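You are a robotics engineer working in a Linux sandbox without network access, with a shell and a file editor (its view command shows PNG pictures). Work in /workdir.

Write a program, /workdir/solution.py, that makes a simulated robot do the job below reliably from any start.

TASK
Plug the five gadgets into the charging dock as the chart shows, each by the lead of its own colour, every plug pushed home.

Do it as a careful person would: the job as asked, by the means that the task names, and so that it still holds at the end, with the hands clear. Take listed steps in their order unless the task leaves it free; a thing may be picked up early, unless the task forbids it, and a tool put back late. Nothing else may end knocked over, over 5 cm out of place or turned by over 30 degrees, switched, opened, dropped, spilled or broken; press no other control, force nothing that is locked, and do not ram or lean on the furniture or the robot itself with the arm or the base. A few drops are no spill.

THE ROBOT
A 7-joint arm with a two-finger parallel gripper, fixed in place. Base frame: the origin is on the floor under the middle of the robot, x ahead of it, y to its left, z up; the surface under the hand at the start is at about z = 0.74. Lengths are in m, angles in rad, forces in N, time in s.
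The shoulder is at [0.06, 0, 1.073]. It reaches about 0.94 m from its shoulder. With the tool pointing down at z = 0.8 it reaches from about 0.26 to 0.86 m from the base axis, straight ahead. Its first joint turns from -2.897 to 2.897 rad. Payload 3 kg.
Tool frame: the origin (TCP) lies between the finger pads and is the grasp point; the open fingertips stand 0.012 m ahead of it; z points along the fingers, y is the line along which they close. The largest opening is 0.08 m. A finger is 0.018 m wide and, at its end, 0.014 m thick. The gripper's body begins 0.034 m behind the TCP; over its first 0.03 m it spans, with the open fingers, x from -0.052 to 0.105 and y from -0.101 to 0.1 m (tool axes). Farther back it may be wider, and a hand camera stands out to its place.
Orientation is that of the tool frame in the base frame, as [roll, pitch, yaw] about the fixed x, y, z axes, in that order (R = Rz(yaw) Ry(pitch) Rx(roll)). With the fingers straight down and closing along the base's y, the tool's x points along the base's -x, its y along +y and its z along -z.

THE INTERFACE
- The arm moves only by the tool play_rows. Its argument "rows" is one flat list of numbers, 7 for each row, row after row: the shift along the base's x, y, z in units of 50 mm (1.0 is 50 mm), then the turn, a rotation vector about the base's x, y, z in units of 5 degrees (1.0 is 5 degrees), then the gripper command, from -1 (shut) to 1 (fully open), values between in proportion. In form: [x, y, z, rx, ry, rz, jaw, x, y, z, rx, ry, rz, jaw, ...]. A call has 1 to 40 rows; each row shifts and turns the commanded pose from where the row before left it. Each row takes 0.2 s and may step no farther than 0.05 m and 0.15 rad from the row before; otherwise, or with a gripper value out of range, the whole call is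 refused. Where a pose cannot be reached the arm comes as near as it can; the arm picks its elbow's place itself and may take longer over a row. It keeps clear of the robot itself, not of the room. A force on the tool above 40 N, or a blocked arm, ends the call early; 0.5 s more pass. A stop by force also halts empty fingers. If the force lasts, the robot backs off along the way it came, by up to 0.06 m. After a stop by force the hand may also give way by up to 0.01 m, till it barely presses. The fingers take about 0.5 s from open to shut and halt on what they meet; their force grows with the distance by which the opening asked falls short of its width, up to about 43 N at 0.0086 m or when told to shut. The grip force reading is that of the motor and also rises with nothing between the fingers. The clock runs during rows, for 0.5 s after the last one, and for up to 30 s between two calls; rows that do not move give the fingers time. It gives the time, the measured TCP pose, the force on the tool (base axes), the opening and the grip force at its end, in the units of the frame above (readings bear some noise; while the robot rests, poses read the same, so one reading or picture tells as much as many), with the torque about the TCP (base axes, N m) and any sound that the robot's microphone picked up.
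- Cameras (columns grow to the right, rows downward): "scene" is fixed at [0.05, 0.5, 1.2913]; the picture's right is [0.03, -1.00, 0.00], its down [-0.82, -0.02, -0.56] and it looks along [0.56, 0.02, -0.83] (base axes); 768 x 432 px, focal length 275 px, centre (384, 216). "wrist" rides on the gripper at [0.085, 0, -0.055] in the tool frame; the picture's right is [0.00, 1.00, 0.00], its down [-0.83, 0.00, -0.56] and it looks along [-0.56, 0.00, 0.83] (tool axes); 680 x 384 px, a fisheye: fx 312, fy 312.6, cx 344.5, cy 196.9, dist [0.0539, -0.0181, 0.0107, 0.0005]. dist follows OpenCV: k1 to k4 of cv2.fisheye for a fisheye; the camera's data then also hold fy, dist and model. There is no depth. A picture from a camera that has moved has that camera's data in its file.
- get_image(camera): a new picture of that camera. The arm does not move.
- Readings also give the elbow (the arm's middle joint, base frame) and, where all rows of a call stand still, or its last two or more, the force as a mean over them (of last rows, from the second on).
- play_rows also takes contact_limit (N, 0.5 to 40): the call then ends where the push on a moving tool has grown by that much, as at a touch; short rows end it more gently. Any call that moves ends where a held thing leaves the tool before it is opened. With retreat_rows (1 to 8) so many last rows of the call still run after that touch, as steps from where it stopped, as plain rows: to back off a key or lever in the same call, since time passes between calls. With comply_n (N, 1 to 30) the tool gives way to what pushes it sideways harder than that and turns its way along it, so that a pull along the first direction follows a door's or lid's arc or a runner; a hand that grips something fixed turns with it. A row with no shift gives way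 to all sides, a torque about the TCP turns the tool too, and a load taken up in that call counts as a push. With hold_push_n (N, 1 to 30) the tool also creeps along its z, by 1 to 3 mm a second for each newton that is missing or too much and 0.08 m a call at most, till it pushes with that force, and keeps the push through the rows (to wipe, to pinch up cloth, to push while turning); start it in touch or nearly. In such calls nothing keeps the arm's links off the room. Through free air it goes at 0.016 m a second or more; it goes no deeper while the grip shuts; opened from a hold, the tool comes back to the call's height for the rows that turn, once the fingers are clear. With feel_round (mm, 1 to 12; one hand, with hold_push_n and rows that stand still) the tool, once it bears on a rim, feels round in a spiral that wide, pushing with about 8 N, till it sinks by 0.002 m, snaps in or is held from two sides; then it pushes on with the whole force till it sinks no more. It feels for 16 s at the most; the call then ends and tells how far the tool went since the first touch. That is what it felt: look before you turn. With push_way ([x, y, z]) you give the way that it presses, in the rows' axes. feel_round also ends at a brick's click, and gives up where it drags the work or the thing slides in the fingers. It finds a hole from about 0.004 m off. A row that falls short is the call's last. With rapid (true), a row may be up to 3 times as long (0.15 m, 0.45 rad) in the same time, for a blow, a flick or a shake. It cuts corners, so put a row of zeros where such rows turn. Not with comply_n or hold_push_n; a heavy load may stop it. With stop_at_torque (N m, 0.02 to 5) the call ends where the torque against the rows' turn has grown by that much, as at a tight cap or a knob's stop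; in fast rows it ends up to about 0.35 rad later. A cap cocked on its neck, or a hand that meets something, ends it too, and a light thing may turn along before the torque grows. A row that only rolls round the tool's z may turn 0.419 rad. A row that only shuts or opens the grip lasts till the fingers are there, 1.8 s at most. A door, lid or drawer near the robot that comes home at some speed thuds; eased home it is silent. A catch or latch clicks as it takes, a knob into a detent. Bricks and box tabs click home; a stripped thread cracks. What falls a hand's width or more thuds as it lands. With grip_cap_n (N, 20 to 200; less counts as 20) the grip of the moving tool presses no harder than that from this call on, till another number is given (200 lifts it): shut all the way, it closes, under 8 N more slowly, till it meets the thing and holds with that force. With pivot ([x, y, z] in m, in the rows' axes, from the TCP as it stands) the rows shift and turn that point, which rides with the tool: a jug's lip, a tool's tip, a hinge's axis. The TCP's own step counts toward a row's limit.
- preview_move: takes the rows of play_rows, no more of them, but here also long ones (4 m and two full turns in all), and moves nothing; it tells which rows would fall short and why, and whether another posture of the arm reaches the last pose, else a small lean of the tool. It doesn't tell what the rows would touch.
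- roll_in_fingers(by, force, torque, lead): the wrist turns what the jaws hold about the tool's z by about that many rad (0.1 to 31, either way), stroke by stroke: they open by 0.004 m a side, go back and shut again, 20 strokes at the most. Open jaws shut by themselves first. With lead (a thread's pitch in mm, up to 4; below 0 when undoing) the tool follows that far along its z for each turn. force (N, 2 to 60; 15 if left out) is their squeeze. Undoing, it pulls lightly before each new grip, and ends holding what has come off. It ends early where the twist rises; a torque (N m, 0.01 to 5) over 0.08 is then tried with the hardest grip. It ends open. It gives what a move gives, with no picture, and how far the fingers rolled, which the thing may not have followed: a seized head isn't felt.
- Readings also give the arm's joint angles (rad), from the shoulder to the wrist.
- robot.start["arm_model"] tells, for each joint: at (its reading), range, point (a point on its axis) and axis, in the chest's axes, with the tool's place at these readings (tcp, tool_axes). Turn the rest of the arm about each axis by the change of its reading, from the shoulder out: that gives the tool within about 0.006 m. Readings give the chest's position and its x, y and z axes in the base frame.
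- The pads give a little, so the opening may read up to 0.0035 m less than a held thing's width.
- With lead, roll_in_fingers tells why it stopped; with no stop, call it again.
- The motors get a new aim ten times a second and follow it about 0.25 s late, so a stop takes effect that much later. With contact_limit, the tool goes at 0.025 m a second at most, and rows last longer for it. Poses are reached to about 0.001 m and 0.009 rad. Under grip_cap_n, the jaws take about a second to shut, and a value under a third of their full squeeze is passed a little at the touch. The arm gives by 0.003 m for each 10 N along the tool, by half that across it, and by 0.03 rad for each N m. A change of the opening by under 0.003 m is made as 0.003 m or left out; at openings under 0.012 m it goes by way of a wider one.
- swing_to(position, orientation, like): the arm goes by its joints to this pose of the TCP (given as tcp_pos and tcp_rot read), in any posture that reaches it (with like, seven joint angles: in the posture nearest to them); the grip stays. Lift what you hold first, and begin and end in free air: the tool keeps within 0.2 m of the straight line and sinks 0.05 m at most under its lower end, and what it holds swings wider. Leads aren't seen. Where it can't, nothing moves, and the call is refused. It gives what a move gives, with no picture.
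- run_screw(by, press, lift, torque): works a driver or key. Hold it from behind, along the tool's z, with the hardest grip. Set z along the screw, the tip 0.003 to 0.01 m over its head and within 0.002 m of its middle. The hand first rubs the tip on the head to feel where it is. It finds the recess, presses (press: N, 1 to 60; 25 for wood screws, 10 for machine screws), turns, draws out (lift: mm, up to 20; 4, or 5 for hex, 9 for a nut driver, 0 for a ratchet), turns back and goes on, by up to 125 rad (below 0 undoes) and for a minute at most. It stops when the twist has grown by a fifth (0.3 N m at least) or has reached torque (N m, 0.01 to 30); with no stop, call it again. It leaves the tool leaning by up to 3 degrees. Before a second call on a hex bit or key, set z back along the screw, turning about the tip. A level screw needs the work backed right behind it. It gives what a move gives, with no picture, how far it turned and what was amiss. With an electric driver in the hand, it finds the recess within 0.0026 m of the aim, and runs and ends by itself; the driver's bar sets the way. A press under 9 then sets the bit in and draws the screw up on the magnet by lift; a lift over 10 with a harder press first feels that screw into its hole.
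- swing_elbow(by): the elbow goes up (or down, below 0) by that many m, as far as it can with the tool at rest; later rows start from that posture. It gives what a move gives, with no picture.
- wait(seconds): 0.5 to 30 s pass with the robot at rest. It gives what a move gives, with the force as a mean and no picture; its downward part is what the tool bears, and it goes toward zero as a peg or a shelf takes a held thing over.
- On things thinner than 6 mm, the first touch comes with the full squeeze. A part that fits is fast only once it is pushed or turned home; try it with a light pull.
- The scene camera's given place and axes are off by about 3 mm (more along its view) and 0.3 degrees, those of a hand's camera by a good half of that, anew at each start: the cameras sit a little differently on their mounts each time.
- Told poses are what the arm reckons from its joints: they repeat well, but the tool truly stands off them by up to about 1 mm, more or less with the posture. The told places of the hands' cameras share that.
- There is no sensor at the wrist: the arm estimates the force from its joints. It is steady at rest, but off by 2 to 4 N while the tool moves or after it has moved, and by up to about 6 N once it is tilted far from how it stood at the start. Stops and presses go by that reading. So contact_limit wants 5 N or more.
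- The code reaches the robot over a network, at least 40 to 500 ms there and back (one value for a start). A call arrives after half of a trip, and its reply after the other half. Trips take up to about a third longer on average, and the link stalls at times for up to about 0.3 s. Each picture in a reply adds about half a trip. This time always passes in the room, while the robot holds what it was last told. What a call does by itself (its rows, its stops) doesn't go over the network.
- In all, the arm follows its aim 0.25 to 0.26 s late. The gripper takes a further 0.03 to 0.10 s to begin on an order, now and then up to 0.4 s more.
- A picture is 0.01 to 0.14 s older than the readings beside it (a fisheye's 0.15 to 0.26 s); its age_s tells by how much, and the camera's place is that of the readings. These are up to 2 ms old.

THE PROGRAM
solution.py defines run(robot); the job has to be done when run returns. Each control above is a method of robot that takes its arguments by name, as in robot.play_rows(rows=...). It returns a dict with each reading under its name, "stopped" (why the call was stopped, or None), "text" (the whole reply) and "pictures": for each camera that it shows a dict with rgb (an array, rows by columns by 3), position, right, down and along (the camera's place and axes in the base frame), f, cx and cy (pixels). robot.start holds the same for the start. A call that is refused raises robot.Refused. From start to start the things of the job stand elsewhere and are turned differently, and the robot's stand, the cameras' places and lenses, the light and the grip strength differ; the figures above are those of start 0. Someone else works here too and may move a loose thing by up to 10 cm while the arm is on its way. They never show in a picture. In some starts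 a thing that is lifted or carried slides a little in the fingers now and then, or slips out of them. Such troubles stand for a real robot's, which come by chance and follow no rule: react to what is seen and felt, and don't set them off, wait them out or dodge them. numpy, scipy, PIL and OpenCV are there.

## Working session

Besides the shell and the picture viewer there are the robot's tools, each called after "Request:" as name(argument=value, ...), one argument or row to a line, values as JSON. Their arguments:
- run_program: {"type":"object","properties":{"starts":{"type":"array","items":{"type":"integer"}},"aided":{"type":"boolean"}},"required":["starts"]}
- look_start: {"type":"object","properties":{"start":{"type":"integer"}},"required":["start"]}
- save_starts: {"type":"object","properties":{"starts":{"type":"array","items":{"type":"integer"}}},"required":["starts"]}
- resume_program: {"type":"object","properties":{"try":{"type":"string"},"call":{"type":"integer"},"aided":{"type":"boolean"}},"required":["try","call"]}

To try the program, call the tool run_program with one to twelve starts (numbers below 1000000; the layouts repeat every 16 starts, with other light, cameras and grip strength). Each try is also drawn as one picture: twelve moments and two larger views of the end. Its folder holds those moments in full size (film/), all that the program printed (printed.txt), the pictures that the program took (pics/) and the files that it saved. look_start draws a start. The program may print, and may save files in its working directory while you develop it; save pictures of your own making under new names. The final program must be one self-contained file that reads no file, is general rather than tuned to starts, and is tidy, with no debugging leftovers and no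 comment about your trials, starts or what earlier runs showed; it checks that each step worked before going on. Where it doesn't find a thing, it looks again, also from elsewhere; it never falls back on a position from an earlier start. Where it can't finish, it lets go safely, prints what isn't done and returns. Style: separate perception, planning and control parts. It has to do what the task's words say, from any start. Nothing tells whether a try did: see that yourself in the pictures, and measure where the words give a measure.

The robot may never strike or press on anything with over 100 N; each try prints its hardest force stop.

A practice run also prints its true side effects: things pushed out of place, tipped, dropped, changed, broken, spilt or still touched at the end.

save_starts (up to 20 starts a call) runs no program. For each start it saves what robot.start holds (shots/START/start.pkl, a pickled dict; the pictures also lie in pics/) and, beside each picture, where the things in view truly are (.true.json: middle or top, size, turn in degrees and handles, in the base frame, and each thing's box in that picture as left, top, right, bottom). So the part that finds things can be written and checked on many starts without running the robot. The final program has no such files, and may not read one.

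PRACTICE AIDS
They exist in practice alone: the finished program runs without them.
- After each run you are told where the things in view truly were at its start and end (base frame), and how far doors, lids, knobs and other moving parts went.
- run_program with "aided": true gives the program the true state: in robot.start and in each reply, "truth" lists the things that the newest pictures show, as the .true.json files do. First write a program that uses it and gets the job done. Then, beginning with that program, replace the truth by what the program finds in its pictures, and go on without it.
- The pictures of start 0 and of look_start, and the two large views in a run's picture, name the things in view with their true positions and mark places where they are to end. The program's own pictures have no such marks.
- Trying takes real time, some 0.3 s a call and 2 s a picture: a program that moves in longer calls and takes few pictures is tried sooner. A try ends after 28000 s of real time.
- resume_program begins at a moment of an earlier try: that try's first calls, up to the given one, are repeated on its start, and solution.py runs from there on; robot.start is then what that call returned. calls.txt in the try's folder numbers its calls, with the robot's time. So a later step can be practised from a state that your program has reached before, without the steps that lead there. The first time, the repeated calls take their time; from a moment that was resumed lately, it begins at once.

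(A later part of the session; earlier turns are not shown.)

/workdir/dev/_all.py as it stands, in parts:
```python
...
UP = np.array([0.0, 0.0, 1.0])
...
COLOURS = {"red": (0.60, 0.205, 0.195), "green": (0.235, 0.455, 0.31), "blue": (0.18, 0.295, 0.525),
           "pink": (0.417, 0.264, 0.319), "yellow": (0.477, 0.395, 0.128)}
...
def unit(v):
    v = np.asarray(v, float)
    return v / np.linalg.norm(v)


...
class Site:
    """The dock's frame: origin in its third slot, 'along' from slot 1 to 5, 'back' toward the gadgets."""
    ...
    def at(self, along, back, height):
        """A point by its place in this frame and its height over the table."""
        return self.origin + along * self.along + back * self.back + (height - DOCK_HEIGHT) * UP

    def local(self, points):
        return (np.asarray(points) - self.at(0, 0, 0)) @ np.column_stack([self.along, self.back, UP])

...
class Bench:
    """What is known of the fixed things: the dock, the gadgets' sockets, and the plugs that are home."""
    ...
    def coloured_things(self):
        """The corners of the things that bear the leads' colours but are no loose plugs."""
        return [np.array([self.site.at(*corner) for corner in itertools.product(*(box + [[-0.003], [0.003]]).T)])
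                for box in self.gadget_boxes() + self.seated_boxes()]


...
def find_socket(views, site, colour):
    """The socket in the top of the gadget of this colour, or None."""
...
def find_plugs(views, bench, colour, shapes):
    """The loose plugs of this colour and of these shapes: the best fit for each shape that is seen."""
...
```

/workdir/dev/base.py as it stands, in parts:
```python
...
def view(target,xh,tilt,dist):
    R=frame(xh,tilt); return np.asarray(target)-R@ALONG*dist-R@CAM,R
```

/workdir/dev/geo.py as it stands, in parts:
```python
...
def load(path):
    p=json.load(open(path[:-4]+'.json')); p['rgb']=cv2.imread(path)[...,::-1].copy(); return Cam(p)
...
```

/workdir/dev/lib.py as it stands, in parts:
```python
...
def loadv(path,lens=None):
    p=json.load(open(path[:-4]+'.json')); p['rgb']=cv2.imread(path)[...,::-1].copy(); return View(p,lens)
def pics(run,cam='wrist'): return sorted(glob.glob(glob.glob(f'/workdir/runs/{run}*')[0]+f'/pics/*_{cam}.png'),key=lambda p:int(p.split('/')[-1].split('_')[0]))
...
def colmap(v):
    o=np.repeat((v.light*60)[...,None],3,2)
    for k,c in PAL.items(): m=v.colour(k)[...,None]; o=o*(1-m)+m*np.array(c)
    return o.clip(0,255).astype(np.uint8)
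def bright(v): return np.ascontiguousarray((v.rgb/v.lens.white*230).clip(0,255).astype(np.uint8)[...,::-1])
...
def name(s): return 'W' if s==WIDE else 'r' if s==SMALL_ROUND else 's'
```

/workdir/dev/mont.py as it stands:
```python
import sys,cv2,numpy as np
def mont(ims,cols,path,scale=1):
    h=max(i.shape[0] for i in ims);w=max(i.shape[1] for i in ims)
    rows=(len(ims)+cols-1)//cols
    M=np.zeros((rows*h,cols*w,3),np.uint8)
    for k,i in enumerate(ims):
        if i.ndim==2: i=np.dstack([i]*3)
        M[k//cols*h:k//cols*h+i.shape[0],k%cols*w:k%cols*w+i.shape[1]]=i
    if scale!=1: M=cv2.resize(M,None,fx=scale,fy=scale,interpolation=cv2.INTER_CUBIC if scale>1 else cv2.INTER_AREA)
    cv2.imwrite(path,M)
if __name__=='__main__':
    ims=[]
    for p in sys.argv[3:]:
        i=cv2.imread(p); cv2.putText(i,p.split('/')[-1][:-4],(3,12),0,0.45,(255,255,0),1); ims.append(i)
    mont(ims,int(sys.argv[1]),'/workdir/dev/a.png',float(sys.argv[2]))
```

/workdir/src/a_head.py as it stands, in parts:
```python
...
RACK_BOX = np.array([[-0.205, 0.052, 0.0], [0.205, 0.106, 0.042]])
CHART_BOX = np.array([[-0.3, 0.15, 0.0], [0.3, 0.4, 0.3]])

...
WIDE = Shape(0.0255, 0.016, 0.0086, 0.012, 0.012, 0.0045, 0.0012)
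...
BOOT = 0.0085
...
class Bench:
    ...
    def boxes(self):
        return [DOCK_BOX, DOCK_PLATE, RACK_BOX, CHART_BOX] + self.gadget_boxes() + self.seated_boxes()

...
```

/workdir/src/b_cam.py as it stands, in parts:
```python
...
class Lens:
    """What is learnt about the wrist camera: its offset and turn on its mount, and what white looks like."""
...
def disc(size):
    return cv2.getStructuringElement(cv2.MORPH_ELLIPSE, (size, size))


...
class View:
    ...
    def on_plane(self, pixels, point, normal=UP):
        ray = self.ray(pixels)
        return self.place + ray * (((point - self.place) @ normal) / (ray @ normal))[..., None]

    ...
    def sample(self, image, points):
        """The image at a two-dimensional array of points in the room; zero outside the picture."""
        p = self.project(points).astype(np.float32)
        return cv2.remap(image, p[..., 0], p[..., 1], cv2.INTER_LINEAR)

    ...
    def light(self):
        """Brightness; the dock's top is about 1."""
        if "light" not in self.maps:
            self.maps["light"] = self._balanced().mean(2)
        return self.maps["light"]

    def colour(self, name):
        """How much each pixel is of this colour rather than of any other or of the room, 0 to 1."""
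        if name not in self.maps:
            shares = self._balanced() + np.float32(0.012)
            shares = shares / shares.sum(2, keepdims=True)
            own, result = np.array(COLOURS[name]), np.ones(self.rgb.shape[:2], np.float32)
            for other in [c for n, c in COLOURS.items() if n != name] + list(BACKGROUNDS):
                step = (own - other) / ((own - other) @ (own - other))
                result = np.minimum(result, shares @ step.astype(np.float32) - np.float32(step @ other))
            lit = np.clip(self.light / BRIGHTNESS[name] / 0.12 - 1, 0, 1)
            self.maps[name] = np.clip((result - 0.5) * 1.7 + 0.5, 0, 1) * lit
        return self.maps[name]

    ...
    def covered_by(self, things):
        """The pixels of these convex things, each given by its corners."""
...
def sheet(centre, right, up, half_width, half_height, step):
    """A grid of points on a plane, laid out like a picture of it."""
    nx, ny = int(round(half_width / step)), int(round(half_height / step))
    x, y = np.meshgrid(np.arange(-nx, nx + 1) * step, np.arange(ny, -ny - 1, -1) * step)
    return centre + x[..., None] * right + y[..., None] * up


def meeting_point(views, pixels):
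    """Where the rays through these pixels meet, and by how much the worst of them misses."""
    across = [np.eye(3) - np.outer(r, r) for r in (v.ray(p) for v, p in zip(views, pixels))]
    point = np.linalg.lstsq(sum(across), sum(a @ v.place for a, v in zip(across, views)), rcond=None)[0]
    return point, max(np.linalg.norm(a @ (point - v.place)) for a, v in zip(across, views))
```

Request:
run_program(
  starts=[3,8,9,10,11,15],
)

```text
start 3: the program ran to its end; ended at 41 s after 23 calls; force stops 0; side effects: none; picture: runs/022_start3/film.png
truly, at the start (base frame, m): red lead middle [0.26, 0.772, 0.743]; wide red plug middle [0.338, 0.696, 0.745], turned 150.0 degrees; small red plug middle [0.365, 0.714, 0.745], turned -17.0 degrees; green lead middle [0.583, 0.291, 0.742]; wide green plug middle [0.488, 0.358, 0.744], turned 161.0 degrees; small green plug middle [0.519, 0.386, 0.744], turned 101.0 degrees; blue lead middle [0.213, 0.603, 0.742]; wide blue plug middle [0.284, 0.512, 0.744], turned 42.0 degrees; small blue plug middle [0.311, 0.544, 0.744], turned -42.0 degrees; pink lead middle [0.258, 0.699, 0.743]; wide pink plug middle [0.314, 0.591, 0.744], turned -14.0 degrees; small pink plug middle [0.339, 0.627, 0.744], turned -75.0 degrees; yellow lead middle [0.514, 0.407, 0.742]; wide yellow plug middle [0.41, 0.452, 0.744], turned 155.0 degrees; small yellow plug middle [0.451, 0.462, 0.744], turned 86.0 degrees
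truly, at the end (base frame, m): red lead middle [0.26, 0.772, 0.743]; wide red plug middle [0.338, 0.696, 0.745], turned 150.0 degrees; small red plug middle [0.365, 0.714, 0.745], turned -17.0 degrees; green lead middle [0.583, 0.291, 0.742]; wide green plug middle [0.488, 0.358, 0.744], turned 161.0 degrees; small green plug middle [0.519, 0.386, 0.744], turned 101.0 degrees; blue lead middle [0.213, 0.603, 0.742]; wide blue plug middle [0.284, 0.512, 0.744], turned 42.0 degrees; small blue plug middle [0.311, 0.544, 0.744], turned -42.0 degrees; pink lead middle [0.258, 0.699, 0.743]; wide pink plug middle [0.314, 0.591, 0.744], turned -14.0 degrees; small pink plug middle [0.339, 0.627, 0.744], turned -75.0 degrees; yellow lead middle [0.514, 0.407, 0.742]; wide yellow plug middle [0.41, 0.452, 0.744], turned 155.0 degrees; small yellow plug middle [0.451, 0.462, 0.744], turned 86.0 degrees; pocket radio middle [0.419, 0.738, 0.8], turned -45.0 degrees
[0.4742 0.5735 0.7736] [ 0.0007  0.0002  0.0018  0.0001 -0.0077  0.0028] 20

start 8: the program ran to its end; ended at 35 s after 24 calls; force stops 0; side effects: none; picture: runs/022_start8/film.png
truly, at the start (base frame, m): red lead middle [0.261, 0.497, 0.742]; wide red plug middle [0.356, 0.429, 0.744], turned -75.0 degrees; small red plug middle [0.373, 0.469, 0.745], turned -53.0 degrees; green lead middle [0.563, 0.221, 0.742]; wide green plug middle [0.463, 0.282, 0.744], turned -98.0 degrees; small green plug middle [0.492, 0.312, 0.744], turned 136.0 degrees; blue lead middle [0.21, 0.566, 0.744]; wide blue plug middle [0.256, 0.454, 0.745], turned 119.0 degrees; small blue plug middle [0.284, 0.485, 0.744], turned 119.0 degrees; pink lead middle [0.214, 0.638, 0.743]; wide pink plug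 middle [0.279, 0.547, 0.744], turned -82.0 degrees; small pink plug middle [0.309, 0.57, 0.744], turned -90.0 degrees; yellow lead middle [0.736, 0.286, 0.742]; wide yellow plug middle [0.626, 0.323, 0.744], turned 62.0 degrees; small yellow plug middle [0.648, 0.359, 0.744], turned 144.0 degrees
truly, at the end (base frame, m): red lead middle [0.261, 0.497, 0.742]; wide red plug middle [0.356, 0.429, 0.744], turned -75.0 degrees; small red plug middle [0.373, 0.469, 0.745], turned -53.0 degrees; green lead middle [0.563, 0.221, 0.742]; wide green plug middle [0.463, 0.282, 0.744], turned -98.0 degrees; small green plug middle [0.492, 0.312, 0.744], turned 136.0 degrees; blue lead middle [0.21, 0.566, 0.744]; wide blue plug middle [0.256, 0.454, 0.745], turned 119.0 degrees; small blue plug middle [0.284, 0.485, 0.744], turned 119.0 degrees; pink lead middle [0.214, 0.638, 0.743]; wide pink plug middle [0.279, 0.547, 0.744], turned -82.0 degrees; small pink plug middle [0.309, 0.57, 0.744], turned -90.0 degrees; yellow lead middle [0.736, 0.286, 0.742]; wide yellow plug middle [0.626, 0.323, 0.744], turned 62.0 degrees; small yellow plug middle [0.648, 0.359, 0.744], turned 144.0 degrees; pocket radio middle [0.454, 0.632, 0.8], turned -45.0 degrees
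[0.5088 0.4661 0.7737] [ 0.0018 -0.0009  0.0027  0.0006 -0.0034 -0.0007] 20

start 9: the program ran to its end; ended at 36 s after 23 calls; force stops 0; side effects: none; picture: runs/022_start9/film.png
truly, at the start (base frame, m): red lead middle [0.299, 0.721, 0.742]; wide red plug middle [0.373, 0.631, 0.744], turned 132.0 degrees; small red plug middle [0.399, 0.662, 0.745], turned -44.0 degrees; green lead middle [0.54, 0.348, 0.743]; wide green plug middle [0.432, 0.376, 0.744], turned -58.0 degrees; small green plug middle [0.444, 0.416, 0.744], turned 165.0 degrees; blue lead middle [0.14, 0.629, 0.742]; wide blue plug middle [0.236, 0.565, 0.744], turned 46.0 degrees; small blue plug middle [0.251, 0.604, 0.744], turned -9.0 degrees; pink lead middle [0.325, 0.606, 0.742]; wide pink plug middle [0.362, 0.497, 0.744], turned 47.0 degrees; small pink plug middle [0.398, 0.518, 0.744], turned -62.0 degrees; yellow lead middle [0.631, 0.288, 0.742]; wide yellow plug middle [0.534, 0.35, 0.744], turned 107.0 degrees; small yellow plug middle [0.564, 0.38, 0.744], turned 131.0 degrees; pocket speaker middle [0.509, 0.648, 0.79], turned -45.0 degrees
truly, at the end (base frame, m): red lead middle [0.299, 0.721, 0.742]; wide red plug middle [0.373, 0.631, 0.744], turned 132.0 degrees; small red plug middle [0.399, 0.662, 0.745], turned -44.0 degrees; green lead middle [0.54, 0.348, 0.743]; wide green plug middle [0.432, 0.376, 0.744], turned -58.0 degrees; small green plug middle [0.444, 0.416, 0.744], turned 165.0 degrees; blue lead middle [0.14, 0.629, 0.742]; wide blue plug middle [0.236, 0.565, 0.744], turned 46.0 degrees; small blue plug middle [0.251, 0.604, 0.744], turned -9.0 degrees; pink lead middle [0.325, 0.606, 0.742]; wide pink plug middle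 [0.362, 0.497, 0.744], turned 47.0 degrees; small pink plug middle [0.398, 0.518, 0.744], turned -62.0 degrees; yellow lead middle [0.631, 0.288, 0.742]; wide yellow plug middle [0.534, 0.35, 0.744], turned 107.0 degrees; small yellow plug middle [0.564, 0.38, 0.744], turned 131.0 degrees; pocket radio middle [0.454, 0.703, 0.8], turned -45.0 degrees
[0.5085 0.5361 0.7736] [-0.0012 -0.0015 -0.0008  0.0018 -0.0019  0.0004] 20

start 10: the program ran to its end; ended at 38 s after 24 calls; force stops 0; side effects: none; picture: runs/022_start10/film.png
truly, at the start (base frame, m): red lead middle [0.222, 0.541, 0.744]; wide red plug middle [0.223, 0.428, 0.744], turned -73.0 degrees; small red plug middle [0.25, 0.46, 0.745], turned 0.0 degrees; green lead middle [0.352, 0.223, 0.742]; wide green plug middle [0.276, 0.311, 0.744], turned -114.0 degrees; small green plug middle [0.312, 0.331, 0.744], turned 119.0 degrees; blue lead middle [0.073, 0.571, 0.742]; wide blue plug middle [0.114, 0.463, 0.744], turned 0.0 degrees; small blue plug middle [0.149, 0.486, 0.744], turned -58.0 degrees; pink lead middle [0.114, 0.632, 0.742]; wide pink plug middle [0.173, 0.532, 0.744], turned 10.0 degrees; small pink plug middle [0.204, 0.561, 0.744], turned -166.0 degrees; yellow lead middle [0.484, 0.257, 0.742]; wide yellow plug middle [0.371, 0.281, 0.744], turned 68.0 degrees; small yellow plug middle [0.388, 0.32, 0.744], turned 150.0 degrees; mooncake middle [0.639, 0.094, 0.753], turned -45.0 degrees
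truly, at the end (base frame, m): red lead middle [0.222, 0.541, 0.744]; wide red plug middle [0.223, 0.428, 0.744], turned -73.0 degrees; small red plug middle [0.25, 0.46, 0.745], turned 0.0 degrees; green lead middle [0.352, 0.223, 0.742]; wide green plug middle [0.276, 0.311, 0.744], turned -114.0 degrees; small green plug middle [0.312, 0.331, 0.744], turned 119.0 degrees; blue lead middle [0.073, 0.571, 0.742]; wide blue plug middle [0.114, 0.463, 0.744], turned 0.0 degrees; small blue plug middle [0.149, 0.486, 0.744], turned -58.0 degrees; pink lead middle [0.114, 0.632, 0.742]; wide pink plug middle [0.173, 0.532, 0.744], turned 10.0 degrees; small pink plug middle [0.204, 0.561, 0.744], turned -166.0 degrees; yellow lead middle [0.484, 0.257, 0.742]; wide yellow plug middle [0.371, 0.281, 0.744], turned 68.0 degrees; small yellow plug middle [0.388, 0.32, 0.744], turned 150.0 degrees; pocket radio middle [0.313, 0.632, 0.8], turned -45.0 degrees
[0.3672 0.4653 0.7737] [-0.0011 -0.0005  0.0034  0.0014 -0.0017  0.0004] 20

start 11: the program ran to its end; ended at 36 s after 24 calls; force stops 0; side effects: none; picture: runs/022_start11/film.png
truly, at the start (base frame, m): red lead middle [0.135, 0.594, 0.742]; wide red plug middle [0.223, 0.518, 0.744], turned 24.0 degrees; small red plug middle [0.245, 0.554, 0.745], turned -44.0 degrees; green lead middle [0.397, 0.381, 0.744]; wide green plug middle [0.287, 0.408, 0.744], turned 142.0 degrees; small green plug middle [0.301, 0.447, 0.744], turned 148.0 degrees; blue lead middle [-0.011, 0.639, 0.743]; wide blue plug middle [0.084, 0.566, 0.744], turned 23.0 degrees; small blue plug middle [0.101, 0.622, 0.744], turned 161.0 degrees; pink lead middle [0.106, 0.665, 0.745]; wide pink plug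 middle [0.168, 0.565, 0.745], turned 136.0 degrees; small pink plug middle [0.207, 0.607, 0.744], turned -84.0 degrees; yellow lead middle [0.406, 0.243, 0.742]; wide yellow plug middle [0.358, 0.348, 0.744], turned 33.0 degrees; small yellow plug middle [0.399, 0.357, 0.744], turned 123.0 degrees
truly, at the end (base frame, m): red lead middle [0.135, 0.594, 0.742]; wide red plug middle [0.223, 0.518, 0.744], turned 24.0 degrees; small red plug middle [0.245, 0.554, 0.745], turned -44.0 degrees; green lead middle [0.397, 0.381, 0.744]; wide green plug middle [0.287, 0.408, 0.744], turned 142.0 degrees; small green plug middle [0.301, 0.447, 0.744], turned 148.0 degrees; blue lead middle [-0.011, 0.639, 0.743]; wide blue plug middle [0.084, 0.566, 0.744], turned 23.0 degrees; small blue plug middle [0.101, 0.622, 0.744], turned 161.0 degrees; pink lead middle [0.106, 0.665, 0.745]; wide pink plug middle [0.168, 0.565, 0.745], turned 136.0 degrees; small pink plug middle [0.207, 0.607, 0.744], turned -84.0 degrees; yellow lead middle [0.406, 0.243, 0.742]; wide yellow plug middle [0.358, 0.348, 0.744], turned 33.0 degrees; small yellow plug middle [0.399, 0.357, 0.744], turned 123.0 degrees; pocket radio middle [0.313, 0.703, 0.8], turned -45.0 degrees
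[0.3678 0.5354 0.7736] [-0.0002  0.0005 -0.0003  0.0019 -0.0007 -0.0016] 19

start 15: the program ran to its end; ended at 39 s after 24 calls; force stops 0; side effects: none; picture: runs/022_start15/film.png
truly, at the start (base frame, m): red lead middle [0.57, 0.089, 0.743]; wide red plug middle [0.519, -0.006, 0.744], turned -108.0 degrees; small red plug middle [0.555, 0.016, 0.745], turned -2.0 degrees; green lead middle [0.507, -0.275, 0.742]; wide green plug middle [0.469, -0.166, 0.744], turned -93.0 degrees; small green plug middle [0.511, -0.16, 0.744], turned 101.0 degrees; blue lead middle [0.474, 0.212, 0.742]; wide blue plug middle [0.447, 0.099, 0.744], turned -10.0 degrees; small blue plug middle [0.489, 0.098, 0.744], turned -94.0 degrees; pink lead middle [0.557, 0.229, 0.742]; wide pink plug middle [0.527, 0.117, 0.744], turned -42.0 degrees; small pink plug middle [0.569, 0.115, 0.744], turned -76.0 degrees; yellow lead middle [0.569, -0.339, 0.742]; wide yellow plug middle [0.558, -0.224, 0.744], turned -43.0 degrees; small yellow plug middle [0.6, -0.228, 0.744], turned 77.0 degrees; pocket radio middle [0.718, 0.076, 0.8], turned -90.0 degrees
truly, at the end (base frame, m): red lead middle [0.57, 0.089, 0.743]; wide red plug middle [0.519, -0.006, 0.744], turned -108.0 degrees; small red plug middle [0.555, 0.016, 0.745], turned -2.0 degrees; green lead middle [0.507, -0.275, 0.742]; wide green plug middle [0.469, -0.166, 0.744], turned -93.0 degrees; small green plug middle [0.511, -0.16, 0.744], turned 101.0 degrees; blue lead middle [0.474, 0.212, 0.742]; wide blue plug middle [0.447, 0.099, 0.744], turned -10.0 degrees; small blue plug middle [0.489, 0.098, 0.744], turned -94.0 degrees; pink lead middle [0.557, 0.229, 0.742]; wide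 pink plug middle [0.527, 0.117, 0.744], turned -42.0 degrees; small pink plug middle [0.569, 0.115, 0.744], turned -76.0 degrees; yellow lead middle [0.569, -0.339, 0.742]; wide yellow plug middle [0.558, -0.224, 0.744], turned -43.0 degrees; small yellow plug middle [0.6, -0.228, 0.744], turned 77.0 degrees; pocket radio middle [0.718, 0.076, 0.8], turned -90.0 degrees
[ 0.6388 -0.0806  0.7736] [-0.0013  0.0016  0.0011  0.0025 -0.0018  0.0008] 20
```

```bash
cd /workdir/dev; cat >> lib.py <<'E'
def cal(r):
    o,y,m,w=pickle.load(open(glob.glob(f'/workdir/runs/{r}')[0]+'/cal.pkl','rb'))[:4]; return Site(o,y),Lens(m,w)
E
cat > t4.py <<'E'
from lib import *
ims=[]
for r in sorted(os.path.basename(p) for p in glob.glob('../runs/022*')):
    site,lens=cal(r); v=loadv(pics(r)[5],lens); ims.append(bright(v))
mont(ims,2,'a.png')
E
python3 t4.py
```

```text
(no output)
```

View /workdir/dev/a.png

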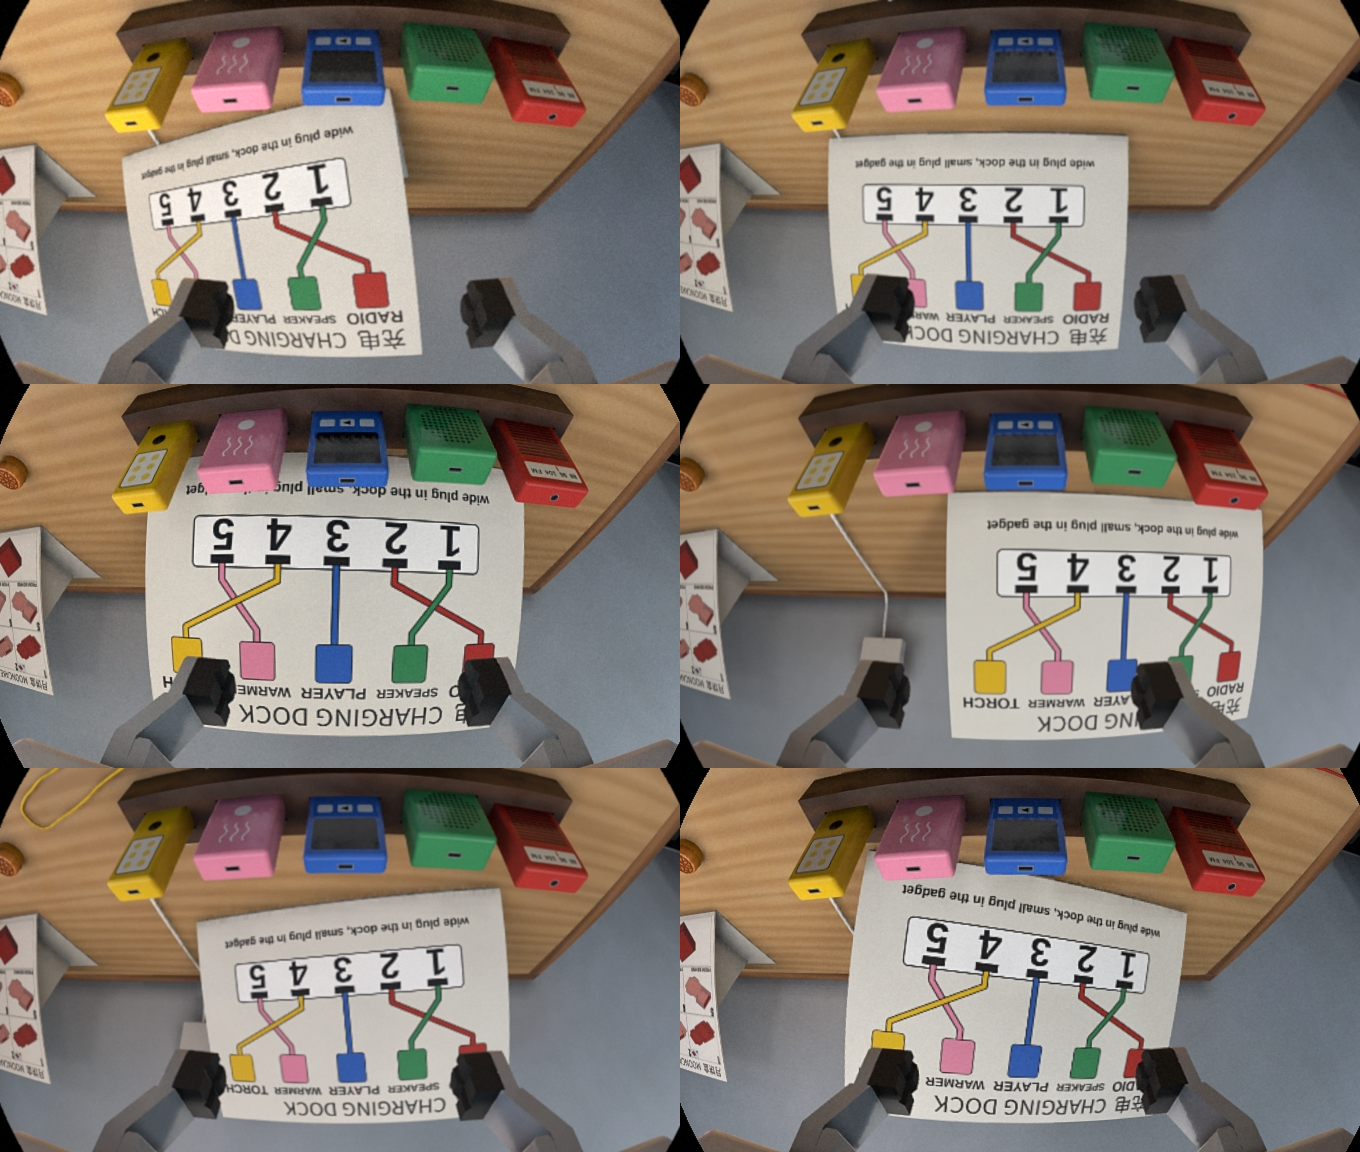

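```bash
cd /workdir; cat > src/e_chart.py <<'E'
def read_chart(view, bench):
    """The slot for each colour, from the order in which the chart's lines reach its drawn slots. None if unclear."""
    site = bench.site
    grid = sheet(site.at(0, 0.27, 0.14), site.along, unit(UP + 0.3 * site.back), 0.4, 0.16, 0.001)
    free = ~view.covered_by(bench.coloured_things())
    grey = np.ptp(view.rgb / view.lens.white, axis=2) < 0.25 * view.light
    paper = (view.sample((grey & free & (view.light > 0.7)).astype(np.float32), grid) > 0.5).astype(np.uint8)
    outlines = cv2.findContours(cv2.morphologyEx(paper, cv2.MORPH_OPEN, disc(5)), cv2.RETR_EXTERNAL, cv2.CHAIN_APPROX_SIMPLE)[0]
    if not outlines:
        return None
    page = cv2.fillConvexPoly(np.zeros_like(paper), cv2.convexHull(max(outlines, key=cv2.contourArea)), 1)
    page, ends = cv2.erode(page, disc(21)), {}
    for colour in COLOURS:
        ink = cv2.morphologyEx((view.colour(colour) > 0.5).astype(np.uint8), cv2.MORPH_OPEN, disc(3)) * free
        count, labels, stats, _ = cv2.connectedComponentsWithStats((view.sample(ink.astype(np.float32), grid) > 0.5) * page)
        rows, columns = np.nonzero(np.isin(labels, [k for k in range(1, count) if stats[k, cv2.CC_STAT_AREA] > 45]))
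        if len(rows) == 0:
            return None
        ends[colour] = np.array([columns[rows > rows.max() - 4].mean(), rows.max()])
    order = sorted(ends, key=lambda colour: ends[colour][0])
    steps = np.diff([ends[colour] for colour in order], axis=0)
    if np.linalg.norm(np.diff(steps, axis=0), axis=1).max() > 0.3 * steps[:, 0].mean():
        return None
    return {colour: number + 1 for number, colour in enumerate(order)}


E
cd dev; cat > t5.py <<'E'
from lib import *
ims=[]
for r in sorted(os.path.basename(p) for p in glob.glob('../runs/022*')):
    site,lens=cal(r); P=pics(r); vs=[loadv(p,lens) for p in P[1:6]]
    b=Bench(site,{c:find_socket(vs,site,c) for c in COLOURS})
    print(r,read_chart(vs[-1],b),[np.round(site.local(s.place)*1000,1).tolist() for s in b.sockets.values()])
    v=vs[-1]; print('   light',[round(float(np.median(v.light[a:a+10,c:c+10])),2) for a,c in((250,300),(300,600),(200,330))])
    pickle.dump(b,open(f'../runs/{r}/bench.pkl','wb'))
    if r.endswith('t9'):
        v=vs[-1]; w=vs[3]; cv2.imwrite('a.png',np.vstack([bright(v),bright(vs[1]),bright(w)]))
        sc=loadv(f'../runs/{r}/pics/000_scene.png')
        ps=[]
        for u in vs+[sc]:
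            m=((u.colour('blue')>0.5)&~u.covered_by(b.coloured_things())).astype(np.uint8); m=cv2.morphologyEx(m,cv2.MORPH_OPEN,disc(7 if u is not sc else 5))
            n,l,st,ce=cv2.connectedComponentsWithStats(m); print([(ce[k].round(),st[k,4]) for k in range(1,n)])
E
python3 t5.py
```

```text
022_start10 None [[-156.8, 79.4, 112.3], [-78.2, 79.3, 92.4], [0.1, 79.1, 107.6], [78.3, 78.9, 105.8], [156.2, 78.7, 120.0]]
   light [0.44, 0.48, 0.82]
022_start11 None [[-156.4, 79.4, 112.5], [-78.0, 79.3, 92.3], [0.2, 79.2, 107.5], [78.2, 79.1, 105.4], [156.0, 79.0, 119.4]]
   light [0.87, 0.53, 0.74]
022_start15 None [[-156.5, 79.3, 112.6], [-78.1, 79.2, 92.6], [0.1, 79.1, 107.7], [78.1, 78.9, 105.7], [155.9, 78.9, 119.6]]
   light [0.86, 0.57, 0.39]
022_start3 None [[-156.1, 78.6, 113.5], [-78.1, 78.6, 93.5], [-0.0, 78.6, 108.4], [77.8, 78.6, 106.2], [155.6, 78.6, 120.0]]
   light [0.86, 0.59, 0.77]
022_start8 {'green': 1, 'red': 2, 'blue': 3, 'yellow': 4, 'pink': 5} [[-156.4, 79.1, 112.6], [-78.1, 78.9, 92.8], [0.1, 78.9, 107.9], [78.0, 78.8, 105.7], [155.8, 78.8, 119.7]]
   light [0.85, 0.58, 0.88]
022_start9 {'green': 1, 'red': 2, 'blue': 3, 'yellow': 4, 'pink': 5} [[-156.1, 78.9, 112.8], [-78.0, 79.0, 92.7], [0.0, 78.9, 107.8], [78.0, 78.8, 105.8], [155.8, 78.7, 119.9]]
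   light [0.85, 0.51, 0.95]
[(array([580.,  11.]), np.int32(210))]
[(array([590., 371.]), np.int32(266))]
[]
[(array([ 38., 315.]), np.int32(1114))]
[(array([344., 292.]), np.int32(899))]
[(array([308., 118.]), np.int32(52))]
```

```bash
cd /workdir/dev; cat > t6.py <<'E'
from lib import *
ims=[]
for r in ['022_start10','022_start3','022_start15']:
    site,lens=cal(r); P=pics(r); view=loadv(P[5],lens); b=pickle.load(open(f'../runs/{r}/bench.pkl','rb'))
    grid = sheet(site.at(0, 0.27, 0.14), site.along, unit(UP + 0.3 * site.back), 0.4, 0.16, 0.001)
    ims+=[view.sample(bright(view),grid),view.sample(colmap(view),grid)]
mont(ims,2,'a.png')
r='022_start9'; site,lens=cal(r); P=pics(r)
p,m=meeting_point([loadv(P[4],lens),loadv(P[5],lens)],[np.array([38,315.]),np.array([344,292.])]); print(site.local(p),m)
v=loadv(P[5],lens); print(site.local(v.on_plane(np.array([[190,72.],[500,72]]),site.at(0,0,0))))
E
python3 t6.py
```

```text
[-0.0015  0.3025  0.1912] 0.0005108591073242002
[[ 0.1678  0.1333  0.    ]
 [-0.1692  0.1294  0.    ]]
```

View /workdir/dev/a.png

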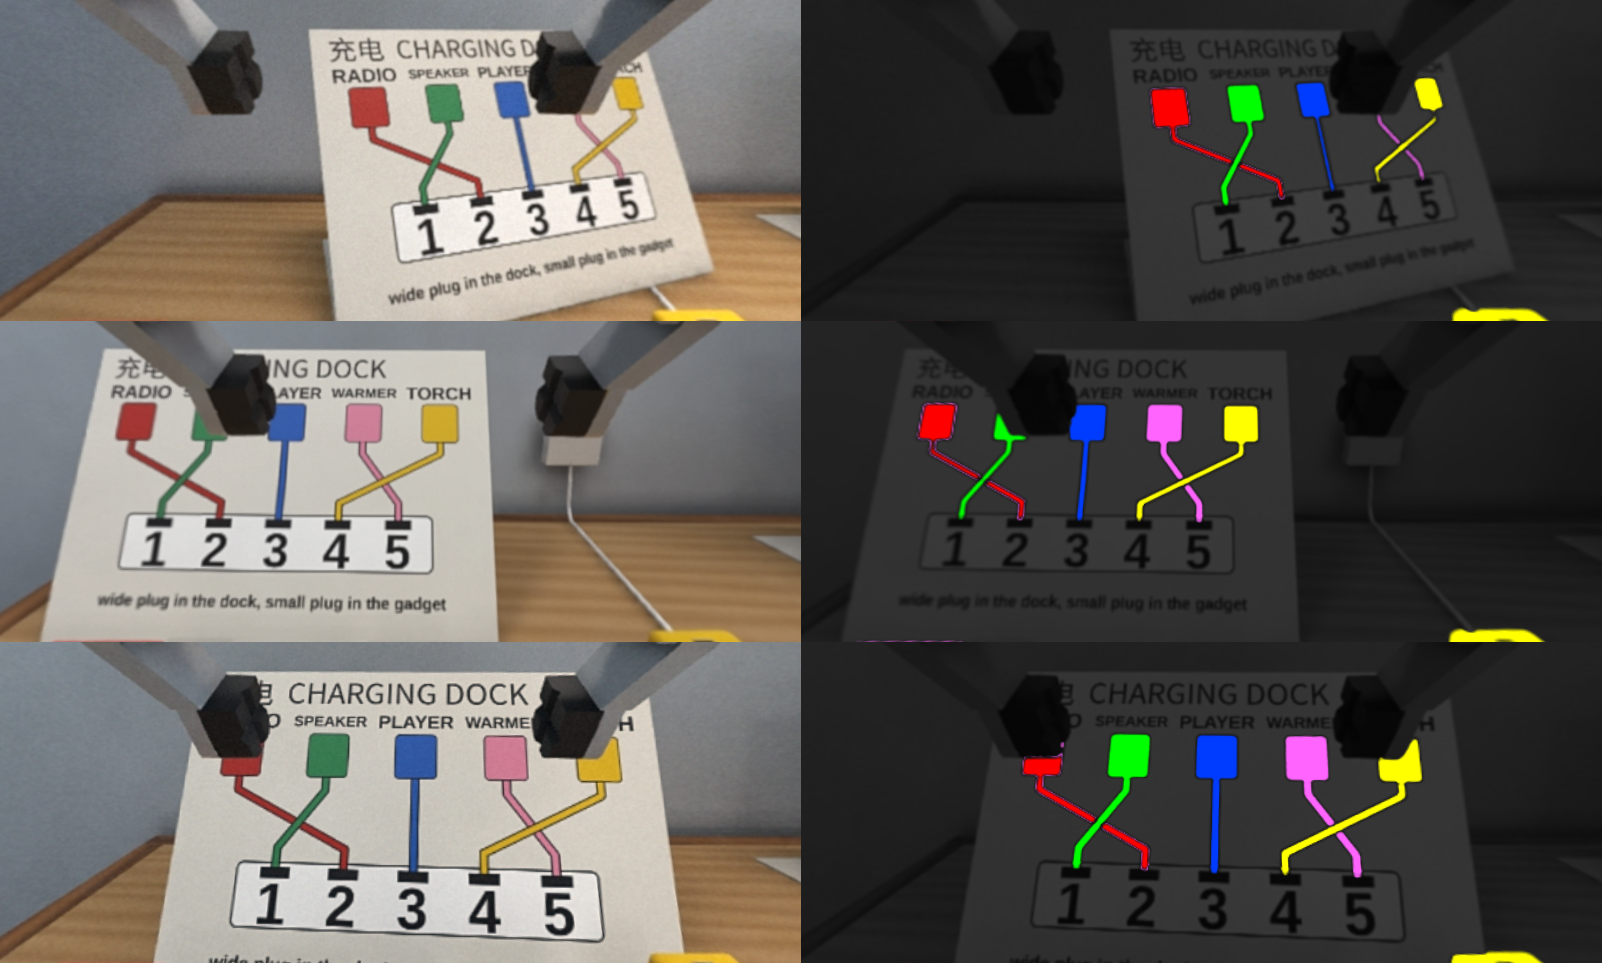

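```bash
cd /workdir; python3 - <<'E'
s=open('src/e_chart.py').read()
s=s.replace("""        ink = cv2.morphologyEx((view.colour(colour) > 0.5).astype(np.uint8), cv2.MORPH_OPEN, disc(3)) * free
        count, labels, stats, _ = cv2.connectedComponentsWithStats((view.sample(ink.astype(np.float32), grid) > 0.5) * page)
""","""        count, labels, stats, _ = cv2.connectedComponentsWithStats((view.sample(view.colour(colour) * free, grid) > 0.3) * page)
""").replace("> 45]","> 35]")
s=s.replace("site.at(0, 0.27, 0.14), site.along, unit(UP + 0.3 * site.back), 0.4, 0.16","site.at(0, 0.29, 0.13), site.along, unit(UP + 0.9 * site.back), 0.4, 0.22")
open('src/e_chart.py','w').write(s)
s=open('src/b_cam.py').read()
s=s.replace("""            self.maps[name] = np.clip((result""","""            if name == "pink":                  # the blurred edge of a red thing looks pink
                lit = lit * (1 - cv2.dilate(np.clip(4 * self.colour("red") - 1, 0, 1), disc(5)))
            self.maps[name] = np.clip((result""")
open('src/b_cam.py','w').write(s)
s=open('src/a_head.py').read()
s=s.replace("CHART_BOX = np.array([[-0.3, 0.15, 0.0], [0.3, 0.4, 0.3]])","CHART_FOOT = np.array([[-0.3, 0.12, 0.0], [0.3, 0.5, 0.09]])\nCHART_TOP = np.array([[-0.3, 0.21, 0.0], [0.3, 0.5, 0.27]])").replace("RACK_BOX, CHART_BOX]","RACK_BOX, CHART_FOOT, CHART_TOP]")
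open('src/a_head.py','w').write(s)
E
cd dev; cat > t5.py <<'E'
from lib import *
for r in sorted(os.path.basename(p) for p in glob.glob('../runs/022*')):
    site,lens=cal(r); P=pics(r); b=pickle.load(open(f'../runs/{r}/bench.pkl','rb'))
    print(r,[(lambda c:c and ''.join(k[0] for k in c))(read_chart(loadv(p,lens),b)) for p in P[1:6]])
    vs=[loadv(p,lens) for p in P[6:8]]
    T={t['name']:t for t in json.load(open(f'../shots/{int(r.split("start")[1])%16}/pics/000_scene.true.json'))['things']}
    out=[]
    for c in COLOURS:
        f=find_plugs(vs,b,c,[WIDE,b.sockets[c].shape])
        for s,p in f.items():
            tr=T[('wide ' if s==WIDE else 'small ')+c+' plug']
            mid=p.centre+p.axis*(s.tip-BOOT)/2
            out.append('%s%s %.2f %.0f%s'%(c[0],name(s),p.misfit,np.linalg.norm(mid-tr['centre'])*1000,'' if abs(p.axes[2,2])>0.7 else 'E'))
    print('   ',len(out),' | '.join(out))
E
python3 t5.py
```

```text
022_start10 [None, None, None, None, 'grbyp']
    10 rW 0.07 1 | rr 0.14 1 | gW 0.06 2 | gs 0.07 2 | bW 0.05 1 | bs 0.07 1 | pW 0.06 1 | ps 0.09 1 | yW 0.09 1 | ys 0.10 2
022_start11 [None, None, None, None, 'grbyp']
    10 rW 0.07 1 | rr 0.09 1E | gW 0.06 1 | gs 0.07 1 | bW 0.05 1 | bs 0.15 1 | pW 0.07 1 | ps 0.07 1 | yW 0.07 2 | ys 0.16 2
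022_start15 [None, None, None, None, None]
    10 rW 0.06 1 | rr 0.09 1E | gW 0.05 1 | gs 0.07 1 | bW 0.06 1 | bs 0.07 1 | pW 0.06 1 | ps 0.07 1 | yW 0.07 1 | ys 0.11 2
022_start3 [None, None, None, None, 'grbyp']
    10 rW 0.07 2 | rr 0.13 1 | gW 0.07 1 | gs 0.06 1 | bW 0.05 2 | bs 0.07 2 | pW 0.06 2 | ps 0.08 2 | yW 0.07 2 | ys 0.09 1
022_start8 [None, None, None, None, None]
    10 rW 0.06 1 | rr 0.08 1E | gW 0.06 1 | gs 0.07 1 | bW 0.06 1 | bs 0.07 1 | pW 0.05 1 | ps 0.08 0 | yW 0.09 1 | ys 0.12 1
022_start9 [None, None, None, None, None]
    10 rW 0.06 1 | rr 0.16 1 | gW 0.05 1 | gs 0.07 1 | bW 0.06 1 | bs 0.07 1 | pW 0.05 1 | ps 0.07 0 | yW 0.08 1 | ys 0.11 1
```

```bash
cd /workdir/dev; cat > t6.py <<'E'
from lib import *
import _all,inspect
src=inspect.getsource(read_chart).replace("    order = sorted","    print(ends); ims.append(view.sample(colmap(view)*free[...,None],grid)*page[...,None])\n    order = sorted")
ims=[]; exec(src)
for r in ['022_start15','022_start8','022_start9']:
    site,lens=cal(r); P=pics(r); view=loadv(P[5],lens); b=pickle.load(open(f'../runs/{r}/bench.pkl','rb'))
    read_chart(view,b)
mont([i[:,100:700] for i in ims],3,'a.png')
E
python3 t6.py
```

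```text
{'red': array([239.5294, 184.    ]), 'green': array([300.4118, 235.    ]), 'blue': array([413., 274.]), 'pink': array([531.5789, 241.    ]), 'yellow': array([598.6667, 191.    ])}
{'red': array([256.2857, 158.    ]), 'green': array([299.1765, 203.    ]), 'blue': array([386.8261, 245.    ]), 'pink': array([492.7778, 223.    ]), 'yellow': array([560., 181.])}
```

View /workdir/dev/a.png

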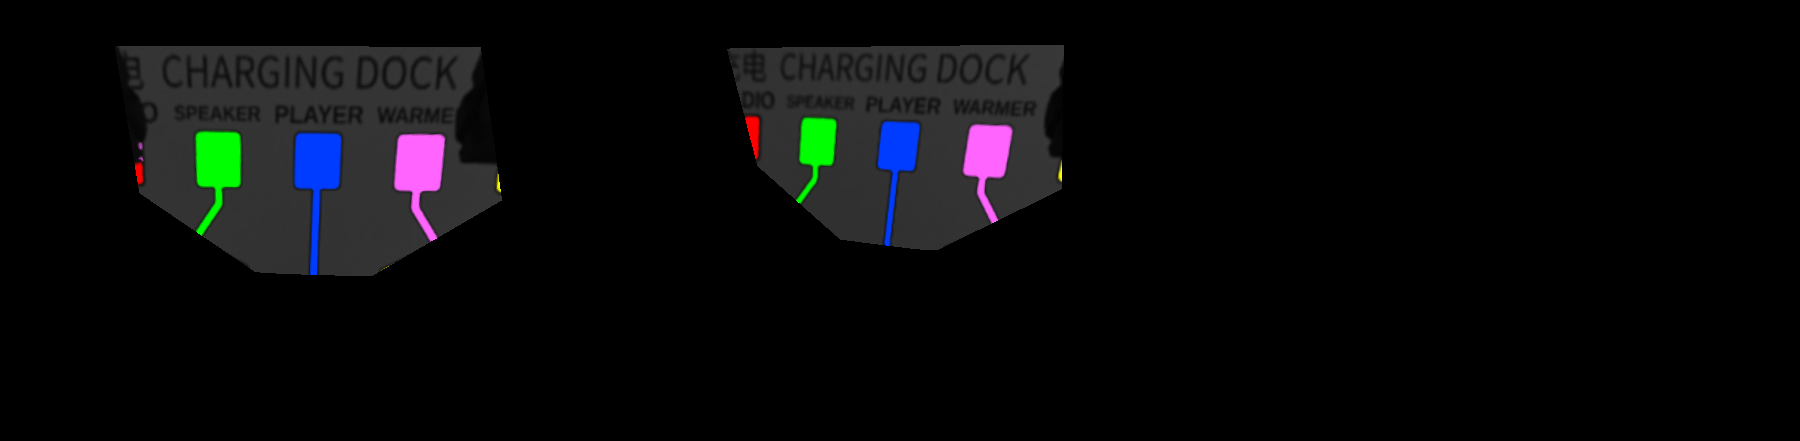

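```bash
cd /workdir; python3 - <<'E'
s=open('src/e_chart.py').read()
s=s.replace("""    outlines = cv2.findContours(cv2.morphologyEx(paper, cv2.MORPH_OPEN, disc(5)), cv2""","""    paper = cv2.morphologyEx(cv2.morphologyEx(paper, cv2.MORPH_OPEN, disc(5)), cv2.MORPH_CLOSE, disc(25))
    outlines = cv2.findContours(paper, cv2""")
open('src/e_chart.py','w').write(s)
E
cd dev; sed -i '/vs=\[loadv/,$d' t5.py; python3 t5.py
```

```text
022_start10 [None, None, None, None, 'grbyp']
022_start11 ['grbyp', None, None, None, 'grbyp']
022_start15 ['grbyp', None, None, None, 'grbyp']
022_start3 [None, None, None, None, 'grbyp']
022_start8 ['grbyp', None, None, 'grbyp', 'grbyp']
022_start9 ['grbyp', None, 'grbyp', 'grbyp', 'grbyp']
```

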